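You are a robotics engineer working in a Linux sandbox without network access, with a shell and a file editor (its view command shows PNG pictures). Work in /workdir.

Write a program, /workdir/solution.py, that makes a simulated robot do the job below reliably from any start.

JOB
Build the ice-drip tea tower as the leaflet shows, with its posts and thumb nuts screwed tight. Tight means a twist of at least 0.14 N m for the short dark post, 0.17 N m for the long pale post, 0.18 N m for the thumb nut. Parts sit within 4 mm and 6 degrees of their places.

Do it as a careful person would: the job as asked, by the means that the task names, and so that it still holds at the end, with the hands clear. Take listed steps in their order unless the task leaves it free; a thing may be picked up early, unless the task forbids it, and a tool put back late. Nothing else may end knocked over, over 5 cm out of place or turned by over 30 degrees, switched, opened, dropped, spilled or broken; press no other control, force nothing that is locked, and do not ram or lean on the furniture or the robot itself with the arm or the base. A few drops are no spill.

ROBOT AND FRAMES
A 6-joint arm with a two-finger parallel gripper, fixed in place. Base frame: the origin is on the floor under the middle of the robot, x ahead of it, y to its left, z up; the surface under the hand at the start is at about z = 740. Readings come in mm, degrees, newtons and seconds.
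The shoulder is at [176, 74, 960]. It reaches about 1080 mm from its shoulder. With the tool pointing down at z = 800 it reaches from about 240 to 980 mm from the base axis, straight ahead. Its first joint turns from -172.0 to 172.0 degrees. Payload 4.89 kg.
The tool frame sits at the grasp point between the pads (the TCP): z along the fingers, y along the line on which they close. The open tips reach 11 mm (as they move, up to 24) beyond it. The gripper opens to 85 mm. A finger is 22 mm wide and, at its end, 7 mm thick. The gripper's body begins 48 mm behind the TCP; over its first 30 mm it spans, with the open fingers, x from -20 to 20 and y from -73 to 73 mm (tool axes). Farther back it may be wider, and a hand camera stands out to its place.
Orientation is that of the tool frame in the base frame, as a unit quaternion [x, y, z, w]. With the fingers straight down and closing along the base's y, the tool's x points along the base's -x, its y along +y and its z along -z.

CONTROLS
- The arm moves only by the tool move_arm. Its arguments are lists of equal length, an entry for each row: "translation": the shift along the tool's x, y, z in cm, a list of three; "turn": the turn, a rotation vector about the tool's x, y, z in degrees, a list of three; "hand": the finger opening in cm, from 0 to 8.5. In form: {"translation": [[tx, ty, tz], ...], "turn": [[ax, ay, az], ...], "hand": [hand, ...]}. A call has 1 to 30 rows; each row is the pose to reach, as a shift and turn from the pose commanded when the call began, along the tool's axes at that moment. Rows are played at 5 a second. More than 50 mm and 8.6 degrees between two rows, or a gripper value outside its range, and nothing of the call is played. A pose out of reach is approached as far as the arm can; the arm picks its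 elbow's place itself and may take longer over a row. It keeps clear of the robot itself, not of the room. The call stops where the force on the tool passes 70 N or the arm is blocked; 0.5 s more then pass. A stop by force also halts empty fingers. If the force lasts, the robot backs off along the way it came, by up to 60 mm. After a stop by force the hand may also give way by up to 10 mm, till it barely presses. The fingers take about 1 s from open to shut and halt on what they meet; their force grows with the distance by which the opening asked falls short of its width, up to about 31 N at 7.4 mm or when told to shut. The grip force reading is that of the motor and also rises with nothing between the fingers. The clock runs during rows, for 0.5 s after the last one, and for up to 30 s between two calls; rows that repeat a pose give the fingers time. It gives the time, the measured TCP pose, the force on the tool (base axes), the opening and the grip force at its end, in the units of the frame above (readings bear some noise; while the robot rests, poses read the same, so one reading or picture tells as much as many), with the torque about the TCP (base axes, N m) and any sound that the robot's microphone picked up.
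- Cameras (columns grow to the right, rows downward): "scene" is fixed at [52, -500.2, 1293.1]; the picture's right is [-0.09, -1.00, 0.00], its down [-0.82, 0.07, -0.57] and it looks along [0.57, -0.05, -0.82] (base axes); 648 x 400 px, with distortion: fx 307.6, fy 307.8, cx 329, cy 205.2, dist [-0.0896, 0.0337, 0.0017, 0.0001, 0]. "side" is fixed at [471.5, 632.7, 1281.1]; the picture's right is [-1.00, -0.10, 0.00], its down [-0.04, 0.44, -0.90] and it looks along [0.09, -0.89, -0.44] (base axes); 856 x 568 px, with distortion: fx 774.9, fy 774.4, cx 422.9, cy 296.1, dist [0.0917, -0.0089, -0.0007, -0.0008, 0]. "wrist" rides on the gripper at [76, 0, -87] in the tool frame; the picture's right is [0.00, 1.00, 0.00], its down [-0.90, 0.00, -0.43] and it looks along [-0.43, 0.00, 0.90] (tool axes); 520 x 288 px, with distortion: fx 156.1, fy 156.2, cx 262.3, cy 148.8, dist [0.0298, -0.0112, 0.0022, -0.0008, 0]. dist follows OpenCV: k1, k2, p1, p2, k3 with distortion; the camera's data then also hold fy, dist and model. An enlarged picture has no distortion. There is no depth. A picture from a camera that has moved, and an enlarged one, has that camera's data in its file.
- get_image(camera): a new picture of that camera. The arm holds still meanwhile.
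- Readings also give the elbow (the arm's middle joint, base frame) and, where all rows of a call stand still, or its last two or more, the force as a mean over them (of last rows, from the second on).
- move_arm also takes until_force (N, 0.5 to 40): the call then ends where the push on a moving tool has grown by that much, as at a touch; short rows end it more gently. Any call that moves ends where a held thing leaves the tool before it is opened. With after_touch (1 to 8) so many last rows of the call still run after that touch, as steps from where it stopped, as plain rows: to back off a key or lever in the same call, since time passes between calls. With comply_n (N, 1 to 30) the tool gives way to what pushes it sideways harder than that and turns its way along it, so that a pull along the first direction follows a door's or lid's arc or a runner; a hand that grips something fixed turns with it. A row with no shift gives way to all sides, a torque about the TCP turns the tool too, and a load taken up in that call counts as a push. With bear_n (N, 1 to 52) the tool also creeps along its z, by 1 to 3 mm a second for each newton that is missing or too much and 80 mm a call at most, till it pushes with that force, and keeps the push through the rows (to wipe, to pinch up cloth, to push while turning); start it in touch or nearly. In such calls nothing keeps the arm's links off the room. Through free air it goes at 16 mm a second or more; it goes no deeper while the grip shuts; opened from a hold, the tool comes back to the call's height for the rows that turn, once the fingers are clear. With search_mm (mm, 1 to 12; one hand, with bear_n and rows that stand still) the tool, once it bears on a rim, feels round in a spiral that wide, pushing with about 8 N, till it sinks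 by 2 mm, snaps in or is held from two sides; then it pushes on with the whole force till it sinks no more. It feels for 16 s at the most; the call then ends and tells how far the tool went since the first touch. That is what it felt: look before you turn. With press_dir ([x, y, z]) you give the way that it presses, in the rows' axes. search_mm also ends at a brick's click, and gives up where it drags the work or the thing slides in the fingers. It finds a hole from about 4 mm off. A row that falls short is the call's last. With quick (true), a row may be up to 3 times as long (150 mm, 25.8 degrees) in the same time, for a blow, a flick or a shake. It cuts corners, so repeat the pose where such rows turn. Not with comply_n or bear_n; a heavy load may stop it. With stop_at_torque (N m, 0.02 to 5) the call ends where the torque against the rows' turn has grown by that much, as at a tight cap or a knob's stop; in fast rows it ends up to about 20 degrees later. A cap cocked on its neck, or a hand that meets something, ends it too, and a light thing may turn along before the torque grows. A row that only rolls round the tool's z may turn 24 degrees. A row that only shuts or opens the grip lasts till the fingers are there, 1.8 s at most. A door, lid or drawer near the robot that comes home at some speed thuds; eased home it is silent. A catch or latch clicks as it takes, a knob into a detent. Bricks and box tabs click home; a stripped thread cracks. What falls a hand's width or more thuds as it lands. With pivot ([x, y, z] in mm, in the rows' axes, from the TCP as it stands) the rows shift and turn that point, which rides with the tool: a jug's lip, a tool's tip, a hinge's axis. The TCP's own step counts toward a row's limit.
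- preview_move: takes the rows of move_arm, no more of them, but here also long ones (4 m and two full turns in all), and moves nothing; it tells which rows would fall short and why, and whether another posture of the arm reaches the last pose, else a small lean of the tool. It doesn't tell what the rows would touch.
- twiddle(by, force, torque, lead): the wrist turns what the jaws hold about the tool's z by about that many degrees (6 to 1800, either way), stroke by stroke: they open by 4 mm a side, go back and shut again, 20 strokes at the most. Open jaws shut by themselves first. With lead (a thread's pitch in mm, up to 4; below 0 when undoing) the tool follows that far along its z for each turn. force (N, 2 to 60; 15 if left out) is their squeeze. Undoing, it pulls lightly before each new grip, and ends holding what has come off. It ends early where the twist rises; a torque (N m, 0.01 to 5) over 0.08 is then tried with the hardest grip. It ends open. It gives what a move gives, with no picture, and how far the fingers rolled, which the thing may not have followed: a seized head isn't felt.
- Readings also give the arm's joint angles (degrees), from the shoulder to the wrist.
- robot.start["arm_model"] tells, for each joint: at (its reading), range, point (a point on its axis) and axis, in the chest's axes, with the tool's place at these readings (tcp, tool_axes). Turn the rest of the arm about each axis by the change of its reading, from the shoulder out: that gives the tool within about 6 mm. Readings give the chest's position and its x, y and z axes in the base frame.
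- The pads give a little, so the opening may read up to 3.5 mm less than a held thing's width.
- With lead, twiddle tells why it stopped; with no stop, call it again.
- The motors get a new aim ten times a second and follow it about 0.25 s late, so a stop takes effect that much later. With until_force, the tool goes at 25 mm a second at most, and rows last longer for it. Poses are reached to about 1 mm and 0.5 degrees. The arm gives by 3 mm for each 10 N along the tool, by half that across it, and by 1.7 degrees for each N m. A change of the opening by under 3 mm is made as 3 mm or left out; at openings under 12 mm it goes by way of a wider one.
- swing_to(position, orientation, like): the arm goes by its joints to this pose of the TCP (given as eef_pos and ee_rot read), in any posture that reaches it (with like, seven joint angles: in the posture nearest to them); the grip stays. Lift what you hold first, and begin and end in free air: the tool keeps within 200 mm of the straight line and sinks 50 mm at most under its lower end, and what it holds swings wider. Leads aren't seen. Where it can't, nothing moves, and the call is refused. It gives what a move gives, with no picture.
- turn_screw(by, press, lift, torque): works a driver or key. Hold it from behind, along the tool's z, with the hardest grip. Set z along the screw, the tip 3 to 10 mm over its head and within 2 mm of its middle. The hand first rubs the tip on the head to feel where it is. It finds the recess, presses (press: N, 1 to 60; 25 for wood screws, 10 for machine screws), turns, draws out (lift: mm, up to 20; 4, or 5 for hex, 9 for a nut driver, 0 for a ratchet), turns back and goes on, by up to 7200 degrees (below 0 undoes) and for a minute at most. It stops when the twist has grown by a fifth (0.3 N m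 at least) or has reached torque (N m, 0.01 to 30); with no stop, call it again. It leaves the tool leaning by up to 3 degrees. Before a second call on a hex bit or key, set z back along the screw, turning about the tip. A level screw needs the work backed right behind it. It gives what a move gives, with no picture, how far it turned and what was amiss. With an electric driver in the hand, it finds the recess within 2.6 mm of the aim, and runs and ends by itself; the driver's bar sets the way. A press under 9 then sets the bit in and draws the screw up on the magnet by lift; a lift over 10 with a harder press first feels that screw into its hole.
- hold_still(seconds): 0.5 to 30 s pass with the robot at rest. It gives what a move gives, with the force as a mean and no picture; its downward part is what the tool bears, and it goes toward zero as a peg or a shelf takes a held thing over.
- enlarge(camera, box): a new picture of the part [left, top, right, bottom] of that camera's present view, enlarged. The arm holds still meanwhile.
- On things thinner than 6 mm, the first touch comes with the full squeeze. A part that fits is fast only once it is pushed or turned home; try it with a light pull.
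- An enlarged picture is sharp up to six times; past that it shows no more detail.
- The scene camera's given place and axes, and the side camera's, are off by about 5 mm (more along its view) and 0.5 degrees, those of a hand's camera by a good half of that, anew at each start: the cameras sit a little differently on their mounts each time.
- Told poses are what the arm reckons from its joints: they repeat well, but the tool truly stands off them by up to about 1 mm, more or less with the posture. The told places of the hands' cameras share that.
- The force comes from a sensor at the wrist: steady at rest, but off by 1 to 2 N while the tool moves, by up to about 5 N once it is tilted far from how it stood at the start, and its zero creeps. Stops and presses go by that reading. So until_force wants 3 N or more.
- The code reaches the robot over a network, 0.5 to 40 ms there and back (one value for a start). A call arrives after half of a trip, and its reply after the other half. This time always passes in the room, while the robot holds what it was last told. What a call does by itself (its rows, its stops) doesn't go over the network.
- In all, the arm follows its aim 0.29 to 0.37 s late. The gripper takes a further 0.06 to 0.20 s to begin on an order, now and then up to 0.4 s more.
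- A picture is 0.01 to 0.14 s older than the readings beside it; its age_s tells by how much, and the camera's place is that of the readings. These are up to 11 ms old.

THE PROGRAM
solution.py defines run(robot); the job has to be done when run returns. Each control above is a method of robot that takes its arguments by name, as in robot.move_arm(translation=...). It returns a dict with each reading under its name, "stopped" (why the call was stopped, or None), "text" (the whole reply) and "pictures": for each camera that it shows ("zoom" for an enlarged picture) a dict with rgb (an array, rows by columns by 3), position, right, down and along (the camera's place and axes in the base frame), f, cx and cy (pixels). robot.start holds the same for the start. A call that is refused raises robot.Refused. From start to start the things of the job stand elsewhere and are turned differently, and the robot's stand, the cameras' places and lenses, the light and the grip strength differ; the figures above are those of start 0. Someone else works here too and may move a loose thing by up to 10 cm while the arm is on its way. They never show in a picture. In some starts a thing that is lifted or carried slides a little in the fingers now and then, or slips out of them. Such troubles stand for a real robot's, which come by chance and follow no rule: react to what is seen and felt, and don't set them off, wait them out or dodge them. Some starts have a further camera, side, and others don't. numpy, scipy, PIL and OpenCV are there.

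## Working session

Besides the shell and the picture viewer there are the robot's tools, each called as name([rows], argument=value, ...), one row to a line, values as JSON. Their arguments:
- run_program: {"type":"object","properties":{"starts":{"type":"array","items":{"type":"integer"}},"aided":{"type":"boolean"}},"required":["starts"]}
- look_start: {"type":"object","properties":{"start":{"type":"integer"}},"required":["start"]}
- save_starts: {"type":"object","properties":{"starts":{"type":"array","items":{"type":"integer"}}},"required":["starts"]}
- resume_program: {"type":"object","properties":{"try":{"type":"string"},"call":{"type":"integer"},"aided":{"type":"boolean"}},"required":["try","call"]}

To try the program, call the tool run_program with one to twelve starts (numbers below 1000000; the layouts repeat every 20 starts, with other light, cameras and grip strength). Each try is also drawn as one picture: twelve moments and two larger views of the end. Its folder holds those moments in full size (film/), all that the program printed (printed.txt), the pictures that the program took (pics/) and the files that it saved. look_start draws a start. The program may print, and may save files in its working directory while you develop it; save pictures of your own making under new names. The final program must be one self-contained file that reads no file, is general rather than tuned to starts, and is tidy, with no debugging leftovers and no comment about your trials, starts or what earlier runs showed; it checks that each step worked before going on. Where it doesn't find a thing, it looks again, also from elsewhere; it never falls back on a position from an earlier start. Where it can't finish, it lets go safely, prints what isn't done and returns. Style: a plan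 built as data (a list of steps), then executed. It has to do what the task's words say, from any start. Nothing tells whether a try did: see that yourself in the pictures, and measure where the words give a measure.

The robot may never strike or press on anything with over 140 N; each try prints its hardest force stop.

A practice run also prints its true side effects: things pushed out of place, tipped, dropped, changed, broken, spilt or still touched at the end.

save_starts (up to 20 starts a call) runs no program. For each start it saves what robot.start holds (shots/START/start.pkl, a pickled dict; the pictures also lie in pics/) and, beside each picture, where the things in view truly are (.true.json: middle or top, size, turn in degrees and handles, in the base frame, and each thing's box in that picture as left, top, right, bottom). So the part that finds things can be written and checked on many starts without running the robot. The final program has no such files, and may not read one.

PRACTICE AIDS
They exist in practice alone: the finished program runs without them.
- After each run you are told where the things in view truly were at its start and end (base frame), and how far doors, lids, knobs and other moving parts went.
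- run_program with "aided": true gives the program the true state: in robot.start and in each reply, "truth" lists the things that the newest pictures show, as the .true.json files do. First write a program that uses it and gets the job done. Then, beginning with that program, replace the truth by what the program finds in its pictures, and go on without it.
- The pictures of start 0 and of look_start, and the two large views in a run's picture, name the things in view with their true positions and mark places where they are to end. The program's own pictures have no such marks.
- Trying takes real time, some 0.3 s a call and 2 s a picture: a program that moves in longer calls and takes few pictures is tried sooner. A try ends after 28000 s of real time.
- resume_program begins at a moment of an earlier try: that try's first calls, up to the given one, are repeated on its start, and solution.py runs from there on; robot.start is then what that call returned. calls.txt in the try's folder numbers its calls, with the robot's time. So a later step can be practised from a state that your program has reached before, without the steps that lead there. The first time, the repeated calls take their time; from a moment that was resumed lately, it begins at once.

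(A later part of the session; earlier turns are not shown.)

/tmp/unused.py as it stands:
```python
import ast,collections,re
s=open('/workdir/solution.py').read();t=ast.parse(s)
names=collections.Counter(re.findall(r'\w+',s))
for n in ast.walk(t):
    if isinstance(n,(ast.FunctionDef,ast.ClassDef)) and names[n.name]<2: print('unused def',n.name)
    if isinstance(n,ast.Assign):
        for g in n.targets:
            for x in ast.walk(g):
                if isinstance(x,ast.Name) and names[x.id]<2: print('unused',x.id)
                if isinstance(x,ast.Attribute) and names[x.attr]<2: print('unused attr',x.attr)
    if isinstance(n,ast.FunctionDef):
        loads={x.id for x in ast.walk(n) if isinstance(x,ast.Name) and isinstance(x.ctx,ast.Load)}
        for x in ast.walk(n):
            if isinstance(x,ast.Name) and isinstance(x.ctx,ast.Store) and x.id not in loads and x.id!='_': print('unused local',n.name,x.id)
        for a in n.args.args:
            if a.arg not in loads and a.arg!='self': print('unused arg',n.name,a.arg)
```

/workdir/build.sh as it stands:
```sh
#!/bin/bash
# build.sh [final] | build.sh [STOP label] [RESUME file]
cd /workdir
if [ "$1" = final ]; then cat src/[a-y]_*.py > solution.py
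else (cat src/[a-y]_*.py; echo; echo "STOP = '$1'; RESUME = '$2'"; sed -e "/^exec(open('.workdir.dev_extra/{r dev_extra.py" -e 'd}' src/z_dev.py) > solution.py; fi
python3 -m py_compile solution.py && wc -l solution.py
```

```bash
cd /workdir && cat src/j_build.py
```

```text
# ----------------------------------------------------------------------------
# The tower
# ----------------------------------------------------------------------------

class Step:
    """One part of the leaflet.

    It ends `height` above the table, on the part of the step `on`, and `offset` along the base from the middle.
    It first meets the tower `entry` above its seat. A part that is screwed meets its thread `thread` above its
    seat, and is tight with the twist `torque`.
    """

    def __init__(self, label, name, on, height, entry, offset=0.0, thread=0.0, torque=0.0):
        self.label, self.name, self.on = label, name, on
        self.height, self.entry, self.offset, self.thread, self.torque = height, entry, offset, thread, torque


PLAN = [
    Step('first dark post', 'dark post', 'base', 24, 10, STUD, 3.7, 0.14),
    Step('second dark post', 'dark post', 'base', 24, 10, -STUD, 3.7, 0.14),
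    Step('beaker', 'beaker', 'base', 18, 6),
    Step('lower shelf', 'shelf', 'base', 102, 20),
    Step('first pale post', 'pale post', 'base', 112, 10, STUD, 3.7, 0.17),
    Step('second pale post', 'pale post', 'base', 112, 10, -STUD, 3.7, 0.17),
    Step('lower ring', 'ring', 'lower shelf', 103, 9),
    Step('leaf funnel', 'leaf funnel', 'lower ring', 95, 26),
    Step('basket', 'basket', 'leaf funnel', 139, 28),
    Step('drip plate', 'plate', 'basket', 168, 7),
    Step('upper shelf', 'shelf', 'base', 206, 20),
    Step('first nut', 'nut', 'base', 216, 10, STUD, 7.4, 0.18),
    Step('second nut', 'nut', 'base', 216, 10, -STUD, 7.4, 0.18),
    Step('upper ring', 'ring', 'upper shelf', 207, 9),
    Step('ice funnel', 'ice funnel', 'upper ring', 199, 26),
    Step('lid', 'lid', 'ice funnel', 284, 7),
    Step('needle', 'needle', 'lid', 217, 84),
]
PITCH = 1.25
SNUG = 1.45                                 # the twist that ends the quick turning, as a multiple of the tight one
TWIST_MARGINS = (2, 2, 2, 1.8, 1.6, 1.4)    # the like for each slow stroke after it
SWINGS = (0, 0, 2.5, -2.5, 5, -5)           # how far a part that does not go in is next taken to have swung, unseen
ATTEMPTS = 5


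class Builder(Handler):
    """Carries out the steps, checks each, and recovers from mishaps."""

    def __init__(self, robot):
        super().__init__(robot)
        self.built = {}
        self.part = None    # the one that the present step works on

    def seat_of(self, step):
        base, under = self.built['base'], self.built[step.on]
        axis = apply(under.place, [step.offset, 0, under.shape.height])
        return pose([axis[0], axis[1], TABLE + step.height], base.place[:3, :3])

    def tower_views(self, step):
        middle = self.seat_of(step)[:3, 3] * [0, 0, 1] + self.built['base'].place[:3, 3] * [1, 1, 0]
        return self.close_views(middle + Z * SHAPES[step.name].height / 2, (-70, 110), 160, 115)

    def locate_tower(self, step, views, slack):
        """Fits the tower as a whole to the pictures; tells whether they leave no doubt that it is there."""
        base, shape = self.built['base'], Shape()
        for member in self.built.values():
            shape.join(member.shape, inverse(base.place) @ member.place)
        shape.skin = base.shape.skin
        kind, pivot = Kind('base', base.kind.colour, 1, 360, (0,), shape=shape), pose(self.seat_of(step)[:3, 3])
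        others = self.room.apart_from(*self.built.values())
        covers = solids_near(others, base.middle)

        def fitted(place, slack):
            place = refine(shape, place, views, [slack, slack, 0, 0, 0, slack / 2], pivot, covers)
            return *support(shape, place, views, covers), place

        score, count, place = fitted(base.place, slack)
        if count < 40:
            return len(views) == 1
        starts = [self.finder.sweep(kind, nudged(base.place, base.place, [0, 0, 0, 0, 0, spin]), views, 18, 3, covers)
                  for spin in range(-9, 10, 3)]
        other = fitted(max(starts, key=lambda start: start[1])[0], 3)
        if other[0] > score + 0.08:
            score, _, place = other
        if score < 0.36 and len(views) > 1:
            found = self.finder.candidates(kind, (0,), views, others, (base.middle, 170))
            score, place = max([(score, place)] + [(t.score, t.place) for t in found], key=lambda pair: pair[0])
        if score >= 0.36:
            move = place @ inverse(base.place)
            for member in self.built.values():
                member.place = move @ member.place
        return score >= 0.36

    def check_tower(self, step):
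        """Finds the tower from two sides, and from higher up if need be. Returns the pictures."""
        views = self.tower_views(step)
        if not self.locate_tower(step, views, 3):
            views = self.close_views(self.built['base'].middle + Z * step.height / 2, (-100, 0, 100), 300, 230)
            if not self.locate_tower(step, views, 3):
                raise Trouble('the tower is not to be seen')
        return views

    def loose(self, step):
        return [part for part in self.room.named(step.name) if part not in self.built.values()]

    def choose(self, step):
        """Picks the step's part, the farthest while the tower is still low. Returns a grasp and a place on the way."""
        if not self.loose(step):
            self.take_stock(self.scan_table(), [KINDS[step.name]])
        if not self.loose(step):
            raise Trouble(f'no {step.name} is to be seen')
        for self.part in sorted(self.loose(step), key=lambda part: (
                part is not self.part, -flat_distance(part.middle, self.kin.origin))):
            _, grasp, place = self.next_move(self.part, self.seat_of(step))
            if grasp is not None:
                return grasp, place
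        return None, None

    def fetch(self, step):
        """Takes a part for the step in such a way that it can be put in its place."""
        for _ in range(7):
            grasp, place = self.choose(step)
            if grasp is None:
                self.push(self.part)
            if grasp is None or not self.take(grasp):
                self.find_again(self.part)
                continue
            self.move(shifted(self.arm.aim, Z * 34), 12)
            if place is None:
                return
            self.park([place] + self.standing_places(self.part))
            if self.part.fallen:
                self.find_again(self.part)
        raise Trouble(f'the {step.name} cannot be taken upright')

    def aim(self, step):
        """Holds the part over its seat, and finds where it has to go from a picture of both."""
        for _ in range(3):
            seat = self.seat_of(step)
            tool = self.placing(self.held, self.hold, seat, self.width)[0]
            if tool is None:
                raise Trouble(f'the {step.name} cannot be put in as it is held')
            spin = inverse(seat) @ tool @ self.hold
            self.travel(shifted(tool, Z * (step.entry + 22)))
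            if not self.locate_tower(step, [self.watch_load([seat[:3, 3]], 30)], 0.3):
                raise Trouble('the tower is not where it was')
            place = self.seat_of(step) @ spin
            if np.linalg.norm((place @ inverse(self.hold) - tool)[:3, 3]) < 9:
                return place
        raise Trouble(f'the {step.name} does not stay still in the fingers')

    def insert(self, step):
        """Lowers the held part into its seat or onto its thread, feeling for the hole where it meets a rim."""
        part, limit = self.held, np.clip(step.entry - 3, step.thread + 1.3, 12)

        def proud():
            self.watch_load()
            return part.place[2, 3] - TABLE - step.height

        for swing in SWINGS:
            tool = self.aim(step) @ inverse(nudged(self.hold, PINCH, [0, 0, 0, 0, swing, 0]))
            self.move(shifted(tool, Z * (step.entry + 10)))
            self.lower(tool, step.entry)
            height = proud()
            for search in ({}, {'search_mm': 3}):
                if height > limit and abs(height - step.entry) < 3.5 and part.tilt < 2.5 and step.name != 'needle':
                    self.arm.play([self.arm.aim] * 6, bear_n=5, press_dir=(-self.arm.aim[2, :3]).tolist(), **search)
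                    height = proud()
            if step.thread - 3.5 < height <= limit and (part.tilt < 4.5 or step.name == 'needle'):
                return
        raise Trouble(f'the {step.name} does not go into its place')

    def fit_member(self, part, views, starts, slack):
        """How well the pictures bear out the part near one of these places, and its place there."""
        covers = solids_near(self.room.apart_from(part), part.middle)
        places = [refine(part.shape, start, views, slack, covers=covers) for start in starts]
        return max(((support(part.shape, place, views, covers)[0], place) for place in places), key=lambda fit: fit[0])

    def tighten(self, step):
        """Turns the last degrees slowly with the hardest grip. Tells whether the twist has grown well past tight."""
        for margin in TWIST_MARGINS:
            self.arm.play([self.arm.aim], 0)
            stroke = [self.arm.aim @ pose(rotation=turn(Z * 0.5 * row)) for row in range(1, 31)]
            stop = self.arm.play(stroke, stop_at_torque=margin * step.torque)
            self.arm.play([self.arm.aim], GRIPS[step.name].width + 16)
            if 'torque grew' in (stop or ''):
                return True
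        return False

    def screw(self, step, part):
        """Turns the post or nut down its thread till it is tight."""
        grip, place = GRIPS[step.name], pose(part.place[:3, 3], turn(Z * bearing(part.place[:3, 0])))
        view = self.camera.frame(part.corners, 10)
        score, place = self.fit_member(part, [view], [place], [1, 1, 0.5, 0, 0, 3 * (part.kind.symmetry > 0)])
        if score < 0.3:
            raise Trouble(f'the {step.name} has not stayed on its stud')
        over, axes = grip.station + tip_reach(grip.width) - grip.depth, hand_axes(bearing(-self.arm.aim[:3, 0]))
        sunk, stalls = 0.0, 0
        while stalls < 2 and sunk < step.thread + 4:
            tool = pose([*place[:2, 3], TABLE + step.height + max(0.0, step.thread - sunk) + over], axes)
            self.move(self.arm.corrected(tool))
            rolled, snug = self.arm.twiddle(by=1800, force=20, torque=SNUG * step.torque, lead=PITCH)
            sunk, stalls = sunk + PITCH * rolled / 360, stalls + (rolled < 90)
            if snug and sunk > 0.8 * step.thread and self.tighten(step):
                return
        for _ in range(int(min(sunk, step.thread) / 3) + 1):
            self.arm.twiddle(by=-1800, force=20, lead=-PITCH)
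        raise Trouble(f'the {step.name} does not screw tight')

    def inspect(self, step, part):
        """Checks in new pictures that the part sits in its seat. Returns the shift that would centre it there."""
        views = self.check_tower(step)
        seat, covers = self.seat_of(step), solids_near(self.room.apart_from(part), part.middle)
        turns = range(0, 60, 10) if step.torque and part.kind.symmetry else (0,)
        starts = [pose(seat[:3, 3], turn(Z * (bearing(part.place[:3, 0]) + extra))) for extra in turns]
        starts.append(self.finder.sweep(part.kind, starts[0], views, 6, 1.5, covers)[0])
        score, level = self.fit_member(part, views, starts, [2, 2, 0, 0, 0, 4 * (part.kind.symmetry > 0)])
        free = self.fit_member(part, views, [shifted(level, Z * up) for up in (0, 4, 8)], [2, 2, 4, 3, 3, 0])
        part.place = free[1] if free[0] > score + 0.12 and not step.torque else level
        off = apply(self.built['base'].place, [step.offset, 0, step.height + part.shape.height / 2]) - part.middle
        amiss = max(score, free[0]) < 0.3 or abs(off[2]) > 3 or np.hypot(*off[:2]) > 6 or part.tilt > 5
        if amiss and not step.torque:
            raise Trouble(f'the {step.name} does not sit in its place')
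        part.place = level
        return apply(self.built['base'].place, [step.offset, 0, step.height]) - level[:3, 3]

    def centre(self, step, part, shift):
        """Shifts a seated part within its play."""
        grasp = self.direct_grasp(part, self.seat_of(step))[0]
        if grasp is not None and self.take(grasp):
            self.arm.move(shifted(self.arm.aim, shift), step=1)
            self.let_go()
        self.rise()

    def put(self, step):
        self.fetch(step)
        part = self.held
        self.insert(step)
        self.let_go()
        if step.torque:
            self.screw(step, part)
        self.rise()
        shift = self.inspect(step, part)
        if np.linalg.norm(shift) > 2.5 and not step.torque and step.name != 'needle':
            self.centre(step, part, shift)
            shift = self.inspect(step, part)
        part.place = shifted(part.place, shift * (1.0 if step.torque else 0.4))
        self.built[step.label] = part

    def free_hand(self):
        """Sets down what the hand still holds, and lifts it clear."""
        part = self.held
        if part is not None and self.arm.gripping:
            self.park(self.standing_places(part))
            return
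        if part is not None:
            part.place, self.held, self.hold = self.arm.tool @ self.hold, None, None
            part.place = shifted(part.place, Z * min(0, needed_rise(part.corners, self.room.apart_from(part), 0, 0)))
        self.arm.play([self.arm.aim], self.arm.opening + 12)
        self.rise()

    def recover(self, step):
        """Frees the hand after a mishap, and finds the tower and the step's part again."""
        self.free_hand()
        self.check_tower(step)
        if self.part in self.room.things:
            self.room.things.remove(self.part)
            self.recheck([thing for thing in self.room.apart_from(*self.built.values()) if thing.name != 'leaflet'])
            near = flat_distance(self.part.middle, self.seat_of(step)[:3, 3]) < 40
            self.find_again(self.part, [shifted(self.seat_of(step), Z * step.thread)] * near)

    def carry_out(self, step):
        """Does the step, trying again after mishaps. Tells whether it is done."""
        self.part, self.snags = None, []
        for attempt in range(ATTEMPTS):
            try:
                if attempt:
                    self.recover(step)
                self.put(step)
                return True
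            except (Trouble, self.robot.Refused) as trouble:
                print(f'{step.label}: {trouble}')
        return False

    def begin(self):
        """Looks the table over, again if need be. Tells whether the base was found."""
        for _ in range(2):
            try:
                self.built['base'] = self.survey()
                return True
            except (Trouble, self.robot.Refused) as trouble:
                print(f'survey: {trouble}')
        return False

    def withdraw(self):
        try:
            self.free_hand()
            self.move(shifted(self.arm.aim, Z * 20))
        except (Trouble, self.robot.Refused) as trouble:
            print(f'withdrawing: {trouble}')


def run(robot):
    builder = Builder(robot)
    if builder.begin():
        for step in PLAN:
            if not builder.carry_out(step):
                break
    builder.withdraw()
    left = [step.label for step in PLAN if step.label not in builder.built]
    print('Not done: ' + ', '.join(left) if left else 'The tower is built, its posts and nuts screwed tight.')
```

```bash
cd /workdir && ./build.sh final && python3 /tmp/unused.py; rm -rf v/src_037; cp -r src v/src_037; cp solution.py v/sol_037.py; grep -n "open(\|truth\|inject\|STOP\b" solution.py | head
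```

```text
2122 solution.py
unused def run
```

run_program(starts=[221,227,229,232,233,234,235,239,220,223,226,238])

```text
start 221: the program ran to its end; ended at 1755 s after 609 calls; force stops 0; side effects: none; picture: runs/037_start221/film.png
truly, at the start (base frame, mm): tower base middle [495.0, -450.0, 757.0], turned -124.0 degrees; glass beaker middle [158.0, -670.0, 773.0], turned -119.0 degrees; tower shelf middle [720.0, -293.0, 757.0], turned -122.0 degrees; seat ring middle [402.0, -370.0, 749.0], turned 139.0 degrees; tower shelf middle [796.0, -341.0, 757.0], turned -122.0 degrees; seat ring middle [625.0, -759.0, 749.0], turned 128.0 degrees; leaf funnel middle [623.0, -530.0, 776.0], turned 10.0 degrees; leaf basket middle [210.0, -916.0, 758.0], turned -164.0 degrees; drip plate middle [325.0, -585.0, 748.0], turned -126.0 degrees; ice funnel middle [556.0, -628.0, 786.0], turned -10.0 degrees; funnel lid middle [546.0, -852.0, 748.0], turned 132.0 degrees; valve needle middle [263.0, -819.0, 796.0], turned -136.0 degrees; short dark post middle [803.0, -70.0, 752.0], turned -142.0 degrees; long pale post middle [565.0, -300.0, 797.0], turned -121.0 degrees; thumb nut middle [525.0, -243.0, 748.0], turned 95.0 degrees; short dark post middle [641.0, -111.0, 752.0], turned 0.0 degrees
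truly, at the end (base frame, mm): tower base middle [495.0, -449.0, 757.0], turned -124.0 degrees; glass beaker middle [495.0, -449.0, 791.0], turned -101.0 degrees; tower shelf middle [495.0, -448.0, 951.0], turned 56.0 degrees; seat ring middle [495.0, -448.0, 956.0], turned 137.0 degrees; tower shelf middle [494.0, -449.0, 847.0], turned -124.0 degrees; seat ring middle [495.0, -448.0, 852.0], turned 58.0 degrees; leaf funnel middle [494.0, -449.0, 871.0], turned -12.0 degrees; leaf basket middle [494.0, -448.0, 897.0], turned -177.0 degrees; drip plate middle [494.0, -448.0, 916.0], turned -125.0 degrees; ice funnel middle [495.0, -448.0, 985.0], turned 15.0 degrees; funnel lid middle [495.0, -448.0, 1032.0], turned 142.0 degrees; valve needle middle [494.0, -448.0, 1008.0], turned -109.0 degrees; short dark post middle [536.0, -387.0, 813.0], turned 101.0 degrees; long pale post middle [453.0, -511.0, 909.0], turned -107.0 degrees; thumb nut middle [453.0, -511.0, 964.0], turned 50.0 degrees; short dark post middle [453.0, -511.0, 813.0], turned -154.0 degrees
first dark post: the arm was stopped (stopped in row 3: the held thing left the tool; the commanded pose is now the measured one)
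The tower is built, its posts and nuts screwed tight.

start 227: the program ran to its end; ended at 1534 s after 520 calls; force stops 0; side effects: none; picture: runs/037_start227/film.png
truly, at the start (base frame, mm): tower base middle [433.0, -360.0, 757.0], turned 158.0 degrees; glass beaker middle [286.0, -468.0, 773.0], turned -21.0 degrees; tower shelf middle [705.0, -222.0, 757.0], turned -108.0 degrees; seat ring middle [502.0, -520.0, 749.0], turned 147.0 degrees; tower shelf middle [790.0, -250.0, 757.0], turned -108.0 degrees; seat ring middle [586.0, -616.0, 749.0], turned 97.0 degrees; leaf funnel middle [672.0, -449.0, 776.0], turned -88.0 degrees; leaf basket middle [323.0, -744.0, 758.0], turned 71.0 degrees; drip plate middle [195.0, -441.0, 748.0], turned 127.0 degrees; ice funnel middle [561.0, -728.0, 786.0], turned 0.0 degrees; funnel lid middle [397.0, -866.0, 748.0], turned 172.0 degrees; valve needle middle [246.0, -644.0, 796.0], turned -141.0 degrees; short dark post middle [468.0, -167.0, 752.0], turned 134.0 degrees; long pale post middle [573.0, -302.0, 797.0], turned -152.0 degrees; thumb nut middle [545.0, -220.0, 748.0], turned 171.0 degrees; short dark post middle [823.0, -21.0, 752.0], turned 132.0 degrees
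truly, at the end (base frame, mm): tower base middle [433.0, -360.0, 757.0], turned 158.0 degrees; glass beaker middle [433.0, -360.0, 791.0], turned 6.0 degrees; tower shelf middle [433.0, -361.0, 951.0], turned -22.0 degrees; seat ring middle [433.0, -362.0, 956.0], turned 160.0 degrees; tower shelf middle [433.0, -360.0, 847.0], turned -22.0 degrees; seat ring middle [433.0, -360.0, 852.0], turned 94.0 degrees; leaf funnel middle [433.0, -360.0, 871.0], turned -89.0 degrees; leaf basket middle [434.0, -360.0, 897.0], turned 104.0 degrees; drip plate middle [434.0, -360.0, 916.0], turned 163.0 degrees; ice funnel middle [433.0, -362.0, 985.0], turned 19.0 degrees; funnel lid middle [433.0, -361.0, 1032.0], turned -155.0 degrees; valve needle middle [433.0, -361.0, 1008.0], turned -104.0 degrees; short dark post middle [503.0, -388.0, 813.0], turned -82.0 degrees; long pale post middle [503.0, -388.0, 909.0], turned 146.0 degrees; thumb nut middle [363.0, -333.0, 964.0], turned 54.0 degrees; short dark post middle [363.0, -333.0, 813.0], turned 69.0 degrees
The tower is built, its posts and nuts screwed tight.

start 229: the simulator could not run this start; take another

start 232: the program ran to its end; ended at 1570 s after 537 calls; force stops 0; side effects: none; picture: runs/037_start232/film.png
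truly, at the start (base frame, mm): tower base middle [637.0, -358.0, 757.0], turned 153.0 degrees; glass beaker middle [494.0, -512.0, 773.0], turned -157.0 degrees; tower shelf middle [894.0, -181.0, 757.0], turned -121.0 degrees; seat ring middle [242.0, -621.0, 749.0], turned -64.0 degrees; tower shelf middle [971.0, -228.0, 757.0], turned -121.0 degrees; seat ring middle [467.0, -294.0, 749.0], turned 38.0 degrees; leaf funnel middle [750.0, -557.0, 776.0], turned 168.0 degrees; leaf basket middle [364.0, -599.0, 758.0], turned -47.0 degrees; drip plate middle [454.0, -414.0, 748.0], turned 82.0 degrees; ice funnel middle [693.0, -698.0, 768.0], turned -118.0 degrees; funnel lid middle [294.0, -511.0, 748.0], turned -127.0 degrees; valve needle middle [551.0, -739.0, 796.0], turned -117.0 degrees; short dark post middle [704.0, -224.0, 752.0], turned 116.0 degrees; long pale post middle [761.0, -88.0, 797.0], turned -138.0 degrees; thumb nut middle [808.0, -61.0, 748.0], turned 171.0 degrees; short dark post middle [637.0, -139.0, 752.0], turned 23.0 degrees
truly, at the end (base frame, mm): tower base middle [637.0, -357.0, 757.0], turned 153.0 degrees; glass beaker middle [637.0, -357.0, 791.0], turned -134.0 degrees; tower shelf middle [636.0, -356.0, 951.0], turned 154.0 degrees; seat ring middle [636.0, -357.0, 852.0], turned -47.0 degrees; tower shelf middle [636.0, -357.0, 847.0], turned -27.0 degrees; seat ring middle [637.0, -357.0, 956.0], turned 47.0 degrees; leaf funnel middle [637.0, -357.0, 871.0], turned 180.0 degrees; leaf basket middle [636.0, -358.0, 897.0], turned -11.0 degrees; drip plate middle [636.0, -357.0, 916.0], turned 101.0 degrees; ice funnel middle [637.0, -357.0, 985.0], turned -48.0 degrees; funnel lid middle [636.0, -356.0, 1032.0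], turned -87.0 degrees; valve needle middle [637.0, -357.0, 1008.0], turned -102.0 degrees; short dark post middle [570.0, -323.0, 813.0], turned 109.0 degrees; long pale post middle [570.0, -323.0, 909.0], turned -144.0 degrees; thumb nut middle [570.0, -323.0, 964.0], turned 133.0 degrees; short dark post middle [703.0, -391.0, 813.0], turned 108.0 degrees
The tower is built, its posts and nuts screwed tight.

start 233: the program ran to its end; ended at 1503 s after 510 calls; force stops 0; side effects: none; picture: runs/037_start233/film.png
truly, at the start (base frame, mm): tower base middle [489.0, -392.0, 757.0], turned -125.0 degrees; glass beaker middle [624.0, -485.0, 773.0], turned 47.0 degrees; tower shelf middle [660.0, -217.0, 757.0], turned -139.0 degrees; seat ring middle [206.0, -414.0, 749.0], turned -97.0 degrees; tower shelf middle [718.0, -286.0, 757.0], turned -139.0 degrees; seat ring middle [166.0, -704.0, 749.0], turned 156.0 degrees; leaf funnel middle [100.0, -597.0, 776.0], turned 114.0 degrees; leaf basket middle [656.0, -676.0, 758.0], turned -153.0 degrees; drip plate middle [260.0, -465.0, 748.0], turned -27.0 degrees; ice funnel middle [522.0, -582.0, 786.0], turned 126.0 degrees; funnel lid middle [459.0, -767.0, 748.0], turned -30.0 degrees; valve needle middle [297.0, -724.0, 796.0], turned -136.0 degrees; short dark post middle [341.0, -317.0, 752.0], turned 104.0 degrees; long pale post middle [583.0, -107.0, 797.0], turned -108.0 degrees; thumb nut middle [688.0, -514.0, 748.0], turned 96.0 degrees; short dark post middle [808.0, -339.0, 752.0], turned -13.0 degrees
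truly, at the end (base frame, mm): tower base middle [489.0, -392.0, 757.0], turned -125.0 degrees; glass beaker middle [489.0, -392.0, 791.0], turned 60.0 degrees; tower shelf middle [490.0, -391.0, 951.0], turned -125.0 degrees; seat ring middle [490.0, -391.0, 956.0], turned -62.0 degrees; tower shelf middle [489.0, -391.0, 847.0], turned 55.0 degrees; seat ring middle [490.0, -392.0, 852.0], turned 173.0 degrees; leaf funnel middle [490.0, -391.0, 871.0], turned 136.0 degrees; leaf basket middle [490.0, -391.0, 897.0], turned 176.0 degrees; drip plate middle [490.0, -391.0, 916.0], turned -25.0 degrees; ice funnel middle [490.0, -391.0, 985.0], turned 158.0 degrees; funnel lid middle [489.0, -391.0, 1032.0], turned -2.0 degrees; valve needle middle [490.0, -392.0, 1008.0], turned -98.0 degrees; short dark post middle [447.0, -454.0, 813.0], turned -95.0 degrees; long pale post middle [447.0, -454.0, 909.0], turned -168.0 degrees; thumb nut middle [532.0, -330.0, 964.0], turned 77.0 degrees; short dark post middle [532.0, -330.0, 813.0], turned -139.0 degrees
The tower is built, its posts and nuts screwed tight.

start 234: the program ran to its end; ended at 1575 s after 561 calls; force stops 0; side effects: none; picture: runs/037_start234/film.png
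truly, at the start (base frame, mm): tower base middle [525.0, -377.0, 757.0], turned 48.0 degrees; glass beaker middle [423.0, -521.0, 773.0], turned -18.0 degrees; tower shelf middle [711.0, -187.0, 757.0], turned -153.0 degrees; seat ring middle [521.0, -229.0, 749.0], turned 58.0 degrees; tower shelf middle [752.0, -268.0, 757.0], turned -153.0 degrees; seat ring middle [175.0, -642.0, 749.0], turned 95.0 degrees; leaf funnel middle [316.0, -499.0, 776.0], turned 83.0 degrees; leaf basket middle [390.0, -327.0, 758.0], turned -158.0 degrees; drip plate middle [205.0, -559.0, 748.0], turned -12.0 degrees; ice funnel middle [588.0, -496.0, 786.0], turned 27.0 degrees; funnel lid middle [347.0, -860.0, 748.0], turned 24.0 degrees; valve needle middle [364.0, -731.0, 796.0], turned -140.0 degrees; short dark post middle [846.0, 0.0, 752.0], turned 164.0 degrees; long pale post middle [623.0, -101.0, 797.0], turned -133.0 degrees; thumb nut middle [721.0, -459.0, 748.0], turned -77.0 degrees; short dark post middle [414.0, -215.0, 752.0], turned -91.0 degrees
truly, at the end (base frame, mm): tower base middle [524.0, -376.0, 757.0], turned 48.0 degrees; glass beaker middle [524.0, -375.0, 791.0], turned -32.0 degrees; tower shelf middle [524.0, -375.0, 951.0], turned 48.0 degrees; seat ring middle [524.0, -375.0, 956.0], turned 41.0 degrees; tower shelf middle [524.0, -376.0, 847.0], turned 47.0 degrees; seat ring middle [525.0, -375.0, 852.0], turned 103.0 degrees; leaf funnel middle [525.0, -375.0, 871.0], turned 77.0 degrees; leaf basket middle [525.0, -375.0, 897.0], turned 173.0 degrees; drip plate middle [525.0, -374.0, 916.0], turned -10.0 degrees; ice funnel middle [524.0, -376.0, 985.0], turned 73.0 degrees; funnel lid middle [524.0, -376.0, 1032.0], turned 47.0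 degrees; valve needle middle [524.0, -376.0, 1008.0], turned -115.0 degrees; short dark post middle [574.0, -320.0, 813.0], turned -132.0 degrees; long pale post middle [474.0, -432.0, 909.0], turned -161.0 degrees; thumb nut middle [574.0, -320.0, 964.0], turned -87.0 degrees; short dark post middle [474.0, -432.0, 813.0], turned 93.0 degrees
first nut: the arm was stopped (stopped in row 3: the held thing left the tool; the commanded pose is now the measured one)
The tower is built, its posts and nuts screwed tight.

start 235: the simulator could not run this start; take another

start 239: the simulator could not run this start; take another

start 220: the program ran to its end; ended at 1570 s after 535 calls; force stops 0; side effects: none; picture: runs/037_start220/film.png
truly, at the start (base frame, mm): tower base middle [480.0, -374.0, 757.0], turned 63.0 degrees; glass beaker middle [231.0, -487.0, 773.0], turned -45.0 degrees; tower shelf middle [694.0, -218.0, 757.0], turned -148.0 degrees; seat ring middle [484.0, -181.0, 749.0], turned -31.0 degrees; tower shelf middle [742.0, -295.0, 757.0], turned -148.0 degrees; seat ring middle [166.0, -682.0, 749.0], turned -154.0 degrees; leaf funnel middle [259.0, -655.0, 776.0], turned -16.0 degrees; leaf basket middle [647.0, -560.0, 758.0], turned -21.0 degrees; drip plate middle [124.0, -512.0, 748.0], turned 129.0 degrees; ice funnel middle [593.0, -725.0, 786.0], turned -69.0 degrees; funnel lid middle [317.0, -547.0, 748.0], turned -14.0 degrees; valve needle middle [323.0, -710.0, 796.0], turned -135.0 degrees; short dark post middle [852.0, -34.0, 752.0], turned -13.0 degrees; long pale post middle [564.0, -101.0, 797.0], turned -108.0 degrees; thumb nut middle [605.0, -177.0, 748.0], turned 138.0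 degrees; short dark post middle [701.0, 18.0, 752.0], turned -177.0 degrees
truly, at the end (base frame, mm): tower base middle [479.0, -374.0, 757.0], turned 62.0 degrees; glass beaker middle [479.0, -373.0, 791.0], turned -32.0 degrees; tower shelf middle [479.0, -374.0, 951.0], turned 62.0 degrees; seat ring middle [479.0, -373.0, 956.0], turned -51.0 degrees; tower shelf middle [479.0, -374.0, 847.0], turned 62.0 degrees; seat ring middle [479.0, -375.0, 852.0], turned -117.0 degrees; leaf funnel middle [479.0, -374.0, 871.0], turned -1.0 degrees; leaf basket middle [479.0, -374.0, 897.0], turned -36.0 degrees; drip plate middle [479.0, -375.0, 916.0], turned 155.0 degrees; ice funnel middle [479.0, -373.0, 985.0], turned -58.0 degrees; funnel lid middle [479.0, -373.0, 1032.0], turned 9.0 degrees; valve needle middle [480.0, -373.0, 1008.0], turned -108.0 degrees; short dark post middle [514.0, -307.0, 813.0], turned -73.0 degrees; long pale post middle [444.0, -440.0, 909.0], turned -168.0 degrees; thumb nut middle [514.0, -307.0, 964.0], turned 113.0 degrees; short dark post middle [444.0, -440.0, 813.0], turned -88.0 degrees
The tower is built, its posts and nuts screwed tight.

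start 223: the program ran to its end; ended at 1685 s after 625 calls; force stops 0; side effects: none; picture: runs/037_start223/film.png
truly, at the start (base frame, mm): tower base middle [559.0, -373.0, 757.0], turned -48.0 degrees; glass beaker middle [230.0, -256.0, 773.0], turned -12.0 degrees; tower shelf middle [708.0, -52.0, 757.0], turned -152.0 degrees; seat ring middle [139.0, -540.0, 749.0], turned -96.0 degrees; tower shelf middle [751.0, -131.0, 757.0], turned -152.0 degrees; seat ring middle [173.0, -345.0, 749.0], turned -67.0 degrees; leaf funnel middle [450.0, -562.0, 776.0], turned 80.0 degrees; leaf basket middle [397.0, -106.0, 758.0], turned -84.0 degrees; drip plate middle [297.0, -454.0, 748.0], turned -84.0 degrees; ice funnel middle [409.0, -390.0, 786.0], turned -42.0 degrees; funnel lid middle [193.0, -620.0, 748.0], turned 150.0 degrees; valve needle middle [287.0, -604.0, 796.0], turned -135.0 degrees; short dark post middle [644.0, -277.0, 752.0], turned -37.0 degrees; long pale post middle [559.0, -10.0, 797.0], turned -145.0 degrees; thumb nut middle [350.0, -280.0, 748.0], turned 30.0 degrees; short dark post middle [417.0, -220.0, 752.0], turned 12.0 degrees
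truly, at the end (base frame, mm): tower base middle [560.0, -373.0, 757.0], turned -48.0 degrees; glass beaker middle [559.0, -374.0, 791.0], turned -15.0 degrees; tower shelf middle [560.0, -374.0, 951.0], turned 132.0 degrees; seat ring middle [560.0, -374.0, 852.0], turned -93.0 degrees; tower shelf middle [560.0, -373.0, 847.0], turned 131.0 degrees; seat ring middle [561.0, -375.0, 956.0], turned 1.0 degrees; leaf funnel middle [560.0, -375.0, 871.0], turned 102.0 degrees; leaf basket middle [561.0, -375.0, 897.0], turned -99.0 degrees; drip plate middle [561.0, -375.0, 916.0], turned -55.0 degrees; ice funnel middle [560.0, -375.0, 985.0], turned -30.0 degrees; funnel lid middle [560.0, -376.0, 1032.0], turned -151.0 degrees; valve needle middle [561.0, -376.0, 1008.0], turned -102.0 degrees; short dark post middle [510.0, -318.0, 813.0], turned 102.0 degrees; long pale post middle [610.0, -429.0, 909.0], turned 148.0 degrees; thumb nut middle [610.0, -429.0, 964.0], turned 24.0 degrees; short dark post middle [610.0, -429.0, 813.0], turned 102.0 degrees
first pale post: the arm was stopped (stopped in row 3: the held thing left the tool; the commanded pose is now the measured one)
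first nut: the arm was stopped (stopped in row 3: the held thing left the tool; the commanded pose is now the measured one)
The tower is built, its posts and nuts screwed tight.

start 226: the program ran to its end; ended at 1541 s after 509 calls; force stops 0; side effects: none; picture: runs/037_start226/film.png
truly, at the start (base frame, mm): tower base middle [596.0, -472.0, 757.0], turned -58.0 degrees; glass beaker middle [169.0, -798.0, 773.0], turned 21.0 degrees; tower shelf middle [712.0, -302.0, 757.0], turned -137.0 degrees; seat ring middle [438.0, -554.0, 749.0], turned 167.0 degrees; tower shelf middle [774.0, -368.0, 757.0], turned -137.0 degrees; seat ring middle [517.0, -595.0, 749.0], turned -131.0 degrees; leaf funnel middle [315.0, -606.0, 776.0], turned 112.0 degrees; leaf basket middle [93.0, -633.0, 758.0], turned -172.0 degrees; drip plate middle [228.0, -577.0, 748.0], turned -103.0 degrees; ice funnel middle [419.0, -899.0, 786.0], turned -82.0 degrees; funnel lid middle [582.0, -750.0, 748.0], turned 53.0 degrees; valve needle middle [308.0, -790.0, 796.0], turned -138.0 degrees; short dark post middle [495.0, -260.0, 752.0], turned -42.0 degrees; long pale post middle [550.0, -218.0, 797.0], turned -138.0 degrees; thumb nut middle [592.0, -160.0, 748.0], turned -34.0 degrees; short dark post middle [374.0, -374.0, 752.0], turned 60.0 degrees
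truly, at the end (base frame, mm): tower base middle [595.0, -471.0, 757.0], turned -59.0 degrees; glass beaker middle [595.0, -472.0, 791.0], turned 60.0 degrees; tower shelf middle [596.0, -471.0, 951.0], turned 122.0 degrees; seat ring middle [596.0, -472.0, 956.0], turned 179.0 degrees; tower shelf middle [595.0, -472.0, 847.0], turned 121.0 degrees; seat ring middle [595.0, -471.0, 852.0], turned -78.0 degrees; leaf funnel middle [596.0, -471.0, 871.0], turned 136.0 degrees; leaf basket middle [596.0, -472.0, 897.0], turned -129.0 degrees; drip plate middle [596.0, -472.0, 916.0], turned -73.0 degrees; ice funnel middle [596.0, -472.0, 985.0], turned -56.0 degrees; funnel lid middle [597.0, -471.0, 1032.0], turned 65.0 degrees; valve needle middle [597.0, -471.0, 1008.0], turned -109.0 degrees; short dark post middle [556.0, -407.0, 813.0], turned 91.0 degrees; long pale post middle [634.0, -535.0, 909.0], turned -162.0 degrees; thumb nut middle [556.0, -407.0, 964.0], turned -82.0 degrees; short dark post middle [634.0, -535.0, 813.0], turned -89.0 degrees
The tower is built, its posts and nuts screwed tight.

start 238: the simulator could not run this start; take another
```

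```bash
cd /workdir; ls runs | grep ^037; for s in 229 235 238 239; do ls -la runs/037_start$s 2>/dev/null | head; done; cat endm.py; python3 endm.py runs/037_start22[01367] runs/037_start23[234]; df -h /workdir | tail -1
```

```text
037_start220
037_start221
037_start223
037_start226
037_start227
037_start229
037_start232
037_start233
037_start234
037_start235
037_start238
037_start239
total 124
drwxr-xr-x   4 agent agent   4096 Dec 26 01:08 .
drwxr-xr-x 157 agent agent   4096 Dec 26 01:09 ..
drwxr-xr-x   2 agent agent   4096 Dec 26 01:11 .link
drwxr-xr-x   2 agent agent   4096 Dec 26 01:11 pics
-rw-r--r--   1 agent agent      0 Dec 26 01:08 printed.txt
-rw-r--r--   1 agent agent 107847 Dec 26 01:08 solution.py
total 124
drwxr-xr-x   4 agent agent   4096 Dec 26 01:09 .
drwxr-xr-x 157 agent agent   4096 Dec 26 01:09 ..
drwxr-xr-x   2 agent agent   4096 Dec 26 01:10 .link
drwxr-xr-x   2 agent agent   4096 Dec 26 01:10 pics
-rw-r--r--   1 agent agent      0 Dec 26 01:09 printed.txt
-rw-r--r--   1 agent agent 107847 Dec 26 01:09 solution.py
total 124
drwxr-xr-x   4 agent agent   4096 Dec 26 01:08 .
drwxr-xr-x 157 agent agent   4096 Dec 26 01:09 ..
drwxr-xr-x   2 agent agent   4096 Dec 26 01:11 .link
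drwxr-xr-x   2 agent agent   4096 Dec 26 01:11 pics
-rw-r--r--   1 agent agent      0 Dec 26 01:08 printed.txt
-rw-r--r--   1 agent agent 107847 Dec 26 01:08 solution.py
total 124
drwxr-xr-x   4 agent agent   4096 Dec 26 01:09 .
drwxr-xr-x 157 agent agent   4096 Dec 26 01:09 ..
drwxr-xr-x   2 agent agent   4096 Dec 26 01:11 .link
drwxr-xr-x   2 agent agent   4096 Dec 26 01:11 pics
-rw-r--r--   1 agent agent      0 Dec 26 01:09 printed.txt
-rw-r--r--   1 agent agent 107847 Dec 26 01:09 solution.py
import sys,glob,cv2,numpy as np
runs=sys.argv[1:];tiles=[]
for r in runs:
    ps=sorted(p for p in glob.glob(r+'/pics/*.png') if 'zoom' in p)[-2:]
    t=np.hstack([cv2.resize(cv2.imread(p),(400,222)) for p in ps])
    cv2.putText(t,r.split('start')[-1],(5,20),0,0.7,(0,255,255),2);tiles.append(t)
while len(tiles)%2: tiles.append(np.zeros_like(tiles[0]))
cv2.imwrite('v/a.png',np.vstack([np.hstack(tiles[i:i+2]) for i in range(0,len(tiles),2)]))
/dev/vda        252G  9.4G   72G  12% /
```

View /workdir/v/a.png

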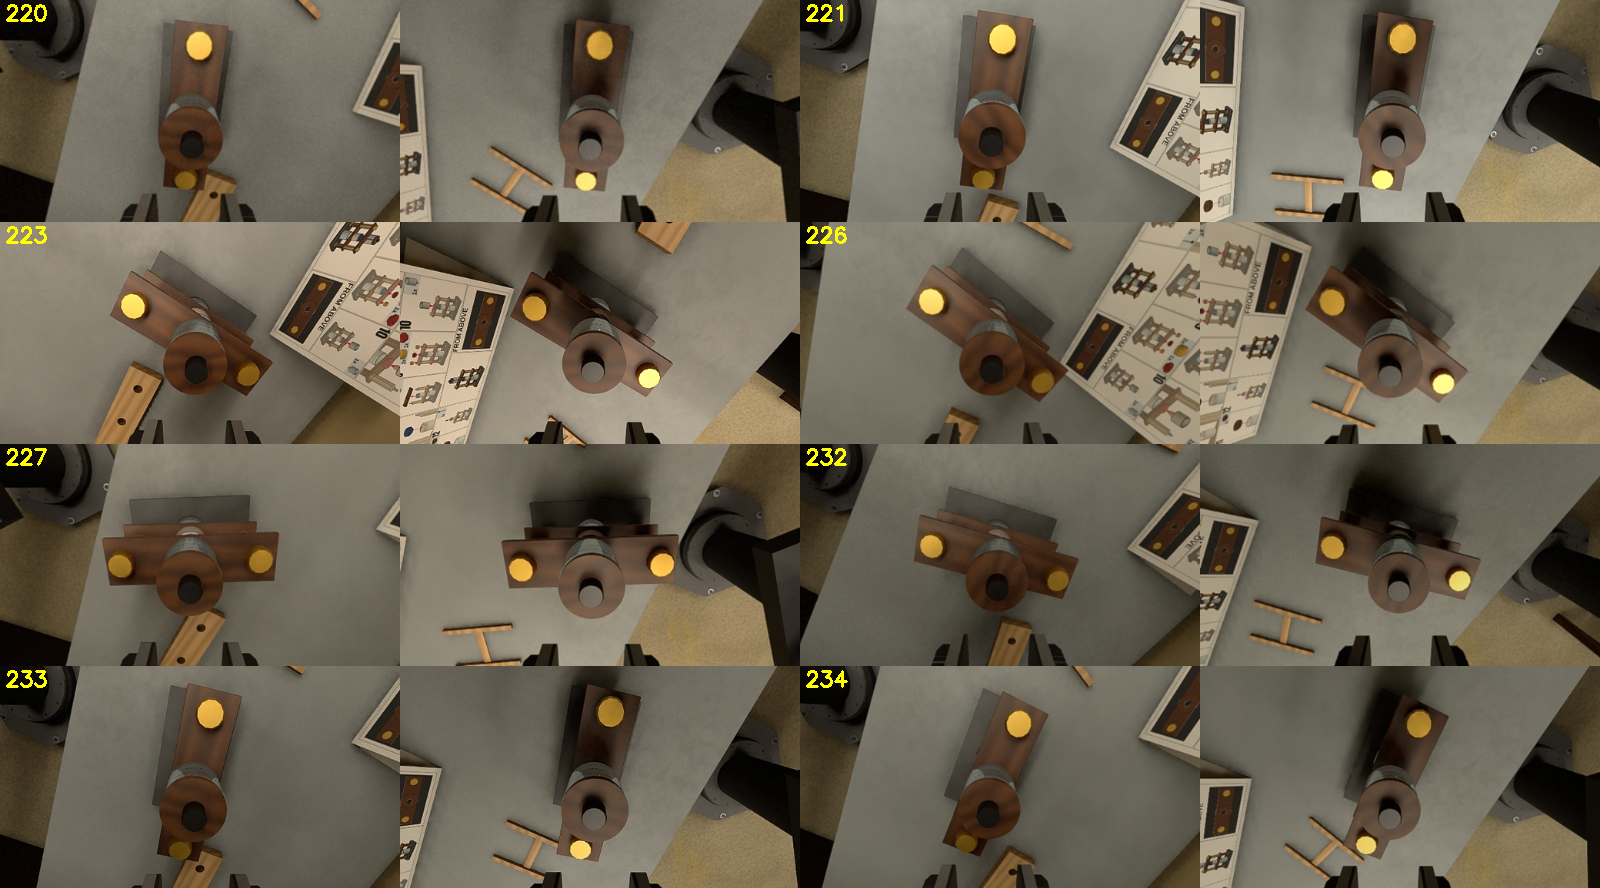

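```bash
cd /workdir && for s in 229 235 238 239; do echo $s; ls -la --time-style=full-iso runs/037_start$s/pics | tail -4; ls runs/037_start$s/pics | wc -l; done; echo; ls runs/037_start227; ls -la --time-style=full-iso runs/037_start227/pics | sed -n '4,40p'; free -m; nproc
```

```text
229
-rw-r--r-- 1 agent agent    197 1970-01-01 00:00:00.000000000 +0000 051_zoom.json
-rw-r--r-- 1 agent agent 148790 1970-01-01 00:00:00.000000000 +0000 051_zoom.png
-rw-r--r-- 1 agent agent    193 1970-01-01 00:00:00.000000000 +0000 058_zoom.json
-rw-r--r-- 1 agent agent 177984 1970-01-01 00:00:00.000000000 +0000 058_zoom.png
50
235
-rw-r--r-- 1 agent agent    198 1970-01-01 00:00:00.000000000 +0000 041_zoom.json
-rw-r--r-- 1 agent agent 211439 1970-01-01 00:00:00.000000000 +0000 041_zoom.png
-rw-r--r-- 1 agent agent    200 1970-01-01 00:00:00.000000000 +0000 043_zoom.json
-rw-r--r-- 1 agent agent 212158 1970-01-01 00:00:00.000000000 +0000 043_zoom.png
40
238
-rw-r--r-- 1 agent agent    194 1970-01-01 00:00:00.000000000 +0000 054_zoom.json
-rw-r--r-- 1 agent agent 195405 1970-01-01 00:00:00.000000000 +0000 054_zoom.png
-rw-r--r-- 1 agent agent    195 1970-01-01 00:00:00.000000000 +0000 061_zoom.json
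-rw-r--r-- 1 agent agent 214272 1970-01-01 00:00:00.000000000 +0000 061_zoom.png
52
239
-rw-r--r-- 1 agent agent    198 1970-01-01 00:00:00.000000000 +0000 048_zoom.json
-rw-r--r-- 1 agent agent 222579 1970-01-01 00:00:00.000000000 +0000 048_zoom.png
-rw-r--r-- 1 agent agent    199 1970-01-01 00:00:00.000000000 +0000 050_zoom.json
-rw-r--r-- 1 agent agent 223553 1970-01-01 00:00:00.000000000 +0000 050_zoom.png
46

calls.txt
film
film.png
pics
printed.txt
solution.py
-rw-r--r-- 1 agent agent    275 1970-01-01 00:00:00.000000000 +0000 000_scene.json
-rw-r--r-- 1 agent agent 358563 1970-01-01 00:00:00.000000000 +0000 000_scene.png
-rw-r--r-- 1 agent agent    276 1970-01-01 00:00:00.000000000 +0000 000_side.json
-rw-r--r-- 1 agent agent 661653 1970-01-01 00:00:00.000000000 +0000 000_side.png
-rw-r--r-- 1 agent agent    274 1970-01-01 00:00:00.000000000 +0000 000_wrist.json
-rw-r--r-- 1 agent agent 182944 1970-01-01 00:00:00.000000000 +0000 000_wrist.png
-rw-r--r-- 1 agent agent    197 1970-01-01 00:00:00.000000000 +0000 003_zoom.json
-rw-r--r-- 1 agent agent 171737 1970-01-01 00:00:00.000000000 +0000 003_zoom.png
-rw-r--r-- 1 agent agent    198 1970-01-01 00:00:00.000000000 +0000 006_zoom.json
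-rw-r--r-- 1 agent agent 160896 1970-01-01 00:00:00.000000000 +0000 006_zoom.png
-rw-r--r-- 1 agent agent    199 1970-01-01 00:00:00.000000000 +0000 008_zoom.json
-rw-r--r-- 1 agent agent 170905 1970-01-01 00:00:00.000000000 +0000 008_zoom.png
-rw-r--r-- 1 agent agent    199 1970-01-01 00:00:00.000000000 +0000 010_zoom.json
-rw-r--r-- 1 agent agent 179479 1970-01-01 00:00:00.000000000 +0000 010_zoom.png
-rw-r--r-- 1 agent agent    197 1970-01-01 00:00:00.000000000 +0000 013_zoom.json
-rw-r--r-- 1 agent agent 173763 1970-01-01 00:00:00.000000000 +0000 013_zoom.png
-rw-r--r-- 1 agent agent    198 1970-01-01 00:00:00.000000000 +0000 015_zoom.json
-rw-r--r-- 1 agent agent 184571 1970-01-01 00:00:00.000000000 +0000 015_zoom.png
-rw-r--r-- 1 agent agent    194 1970-01-01 00:00:00.000000000 +0000 017_zoom.json
-rw-r--r-- 1 agent agent 178251 1970-01-01 00:00:00.000000000 +0000 017_zoom.png
-rw-r--r-- 1 agent agent    197 1970-01-01 00:00:00.000000000 +0000 020_zoom.json
-rw-r--r-- 1 agent agent 188159 1970-01-01 00:00:00.000000000 +0000 020_zoom.png
-rw-r--r-- 1 agent agent    198 1970-01-01 00:00:00.000000000 +0000 022_zoom.json
-rw-r--r-- 1 agent agent 192017 1970-01-01 00:00:00.000000000 +0000 022_zoom.png
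-rw-r--r-- 1 agent agent    193 1970-01-01 00:00:00.000000000 +0000 024_zoom.json
-rw-r--r-- 1 agent agent 194706 1970-01-01 00:00:00.000000000 +0000 024_zoom.png
-rw-r--r-- 1 agent agent    198 1970-01-01 00:00:00.000000000 +0000 027_zoom.json
-rw-r--r-- 1 agent agent 181821 1970-01-01 00:00:00.000000000 +0000 027_zoom.png
-rw-r--r-- 1 agent agent    196 1970-01-01 00:00:00.000000000 +0000 029_zoom.json
-rw-r--r-- 1 agent agent 166433 1970-01-01 00:00:00.000000000 +0000 029_zoom.png
-rw-r--r-- 1 agent agent    196 1970-01-01 00:00:00.000000000 +0000 031_zoom.json
-rw-r--r-- 1 agent agent 155512 1970-01-01 00:00:00.000000000 +0000 031_zoom.png
-rw-r--r-- 1 agent agent    197 1970-01-01 00:00:00.000000000 +0000 034_zoom.json
-rw-r--r-- 1 agent agent 151928 1970-01-01 00:00:00.000000000 +0000 034_zoom.png
-rw-r--r-- 1 agent agent    198 1970-01-01 00:00:00.000000000 +0000 036_zoom.json
-rw-r--r-- 1 agent agent 175073 1970-01-01 00:00:00.000000000 +0000 036_zoom.png
-rw-r--r-- 1 agent agent    200 1970-01-01 00:00:00.000000000 +0000 038_zoom.json
               total        used        free      shared  buff/cache   available
Mem:            3984         433        3396          13         413        3551
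Swap:              0           0           0
2
```

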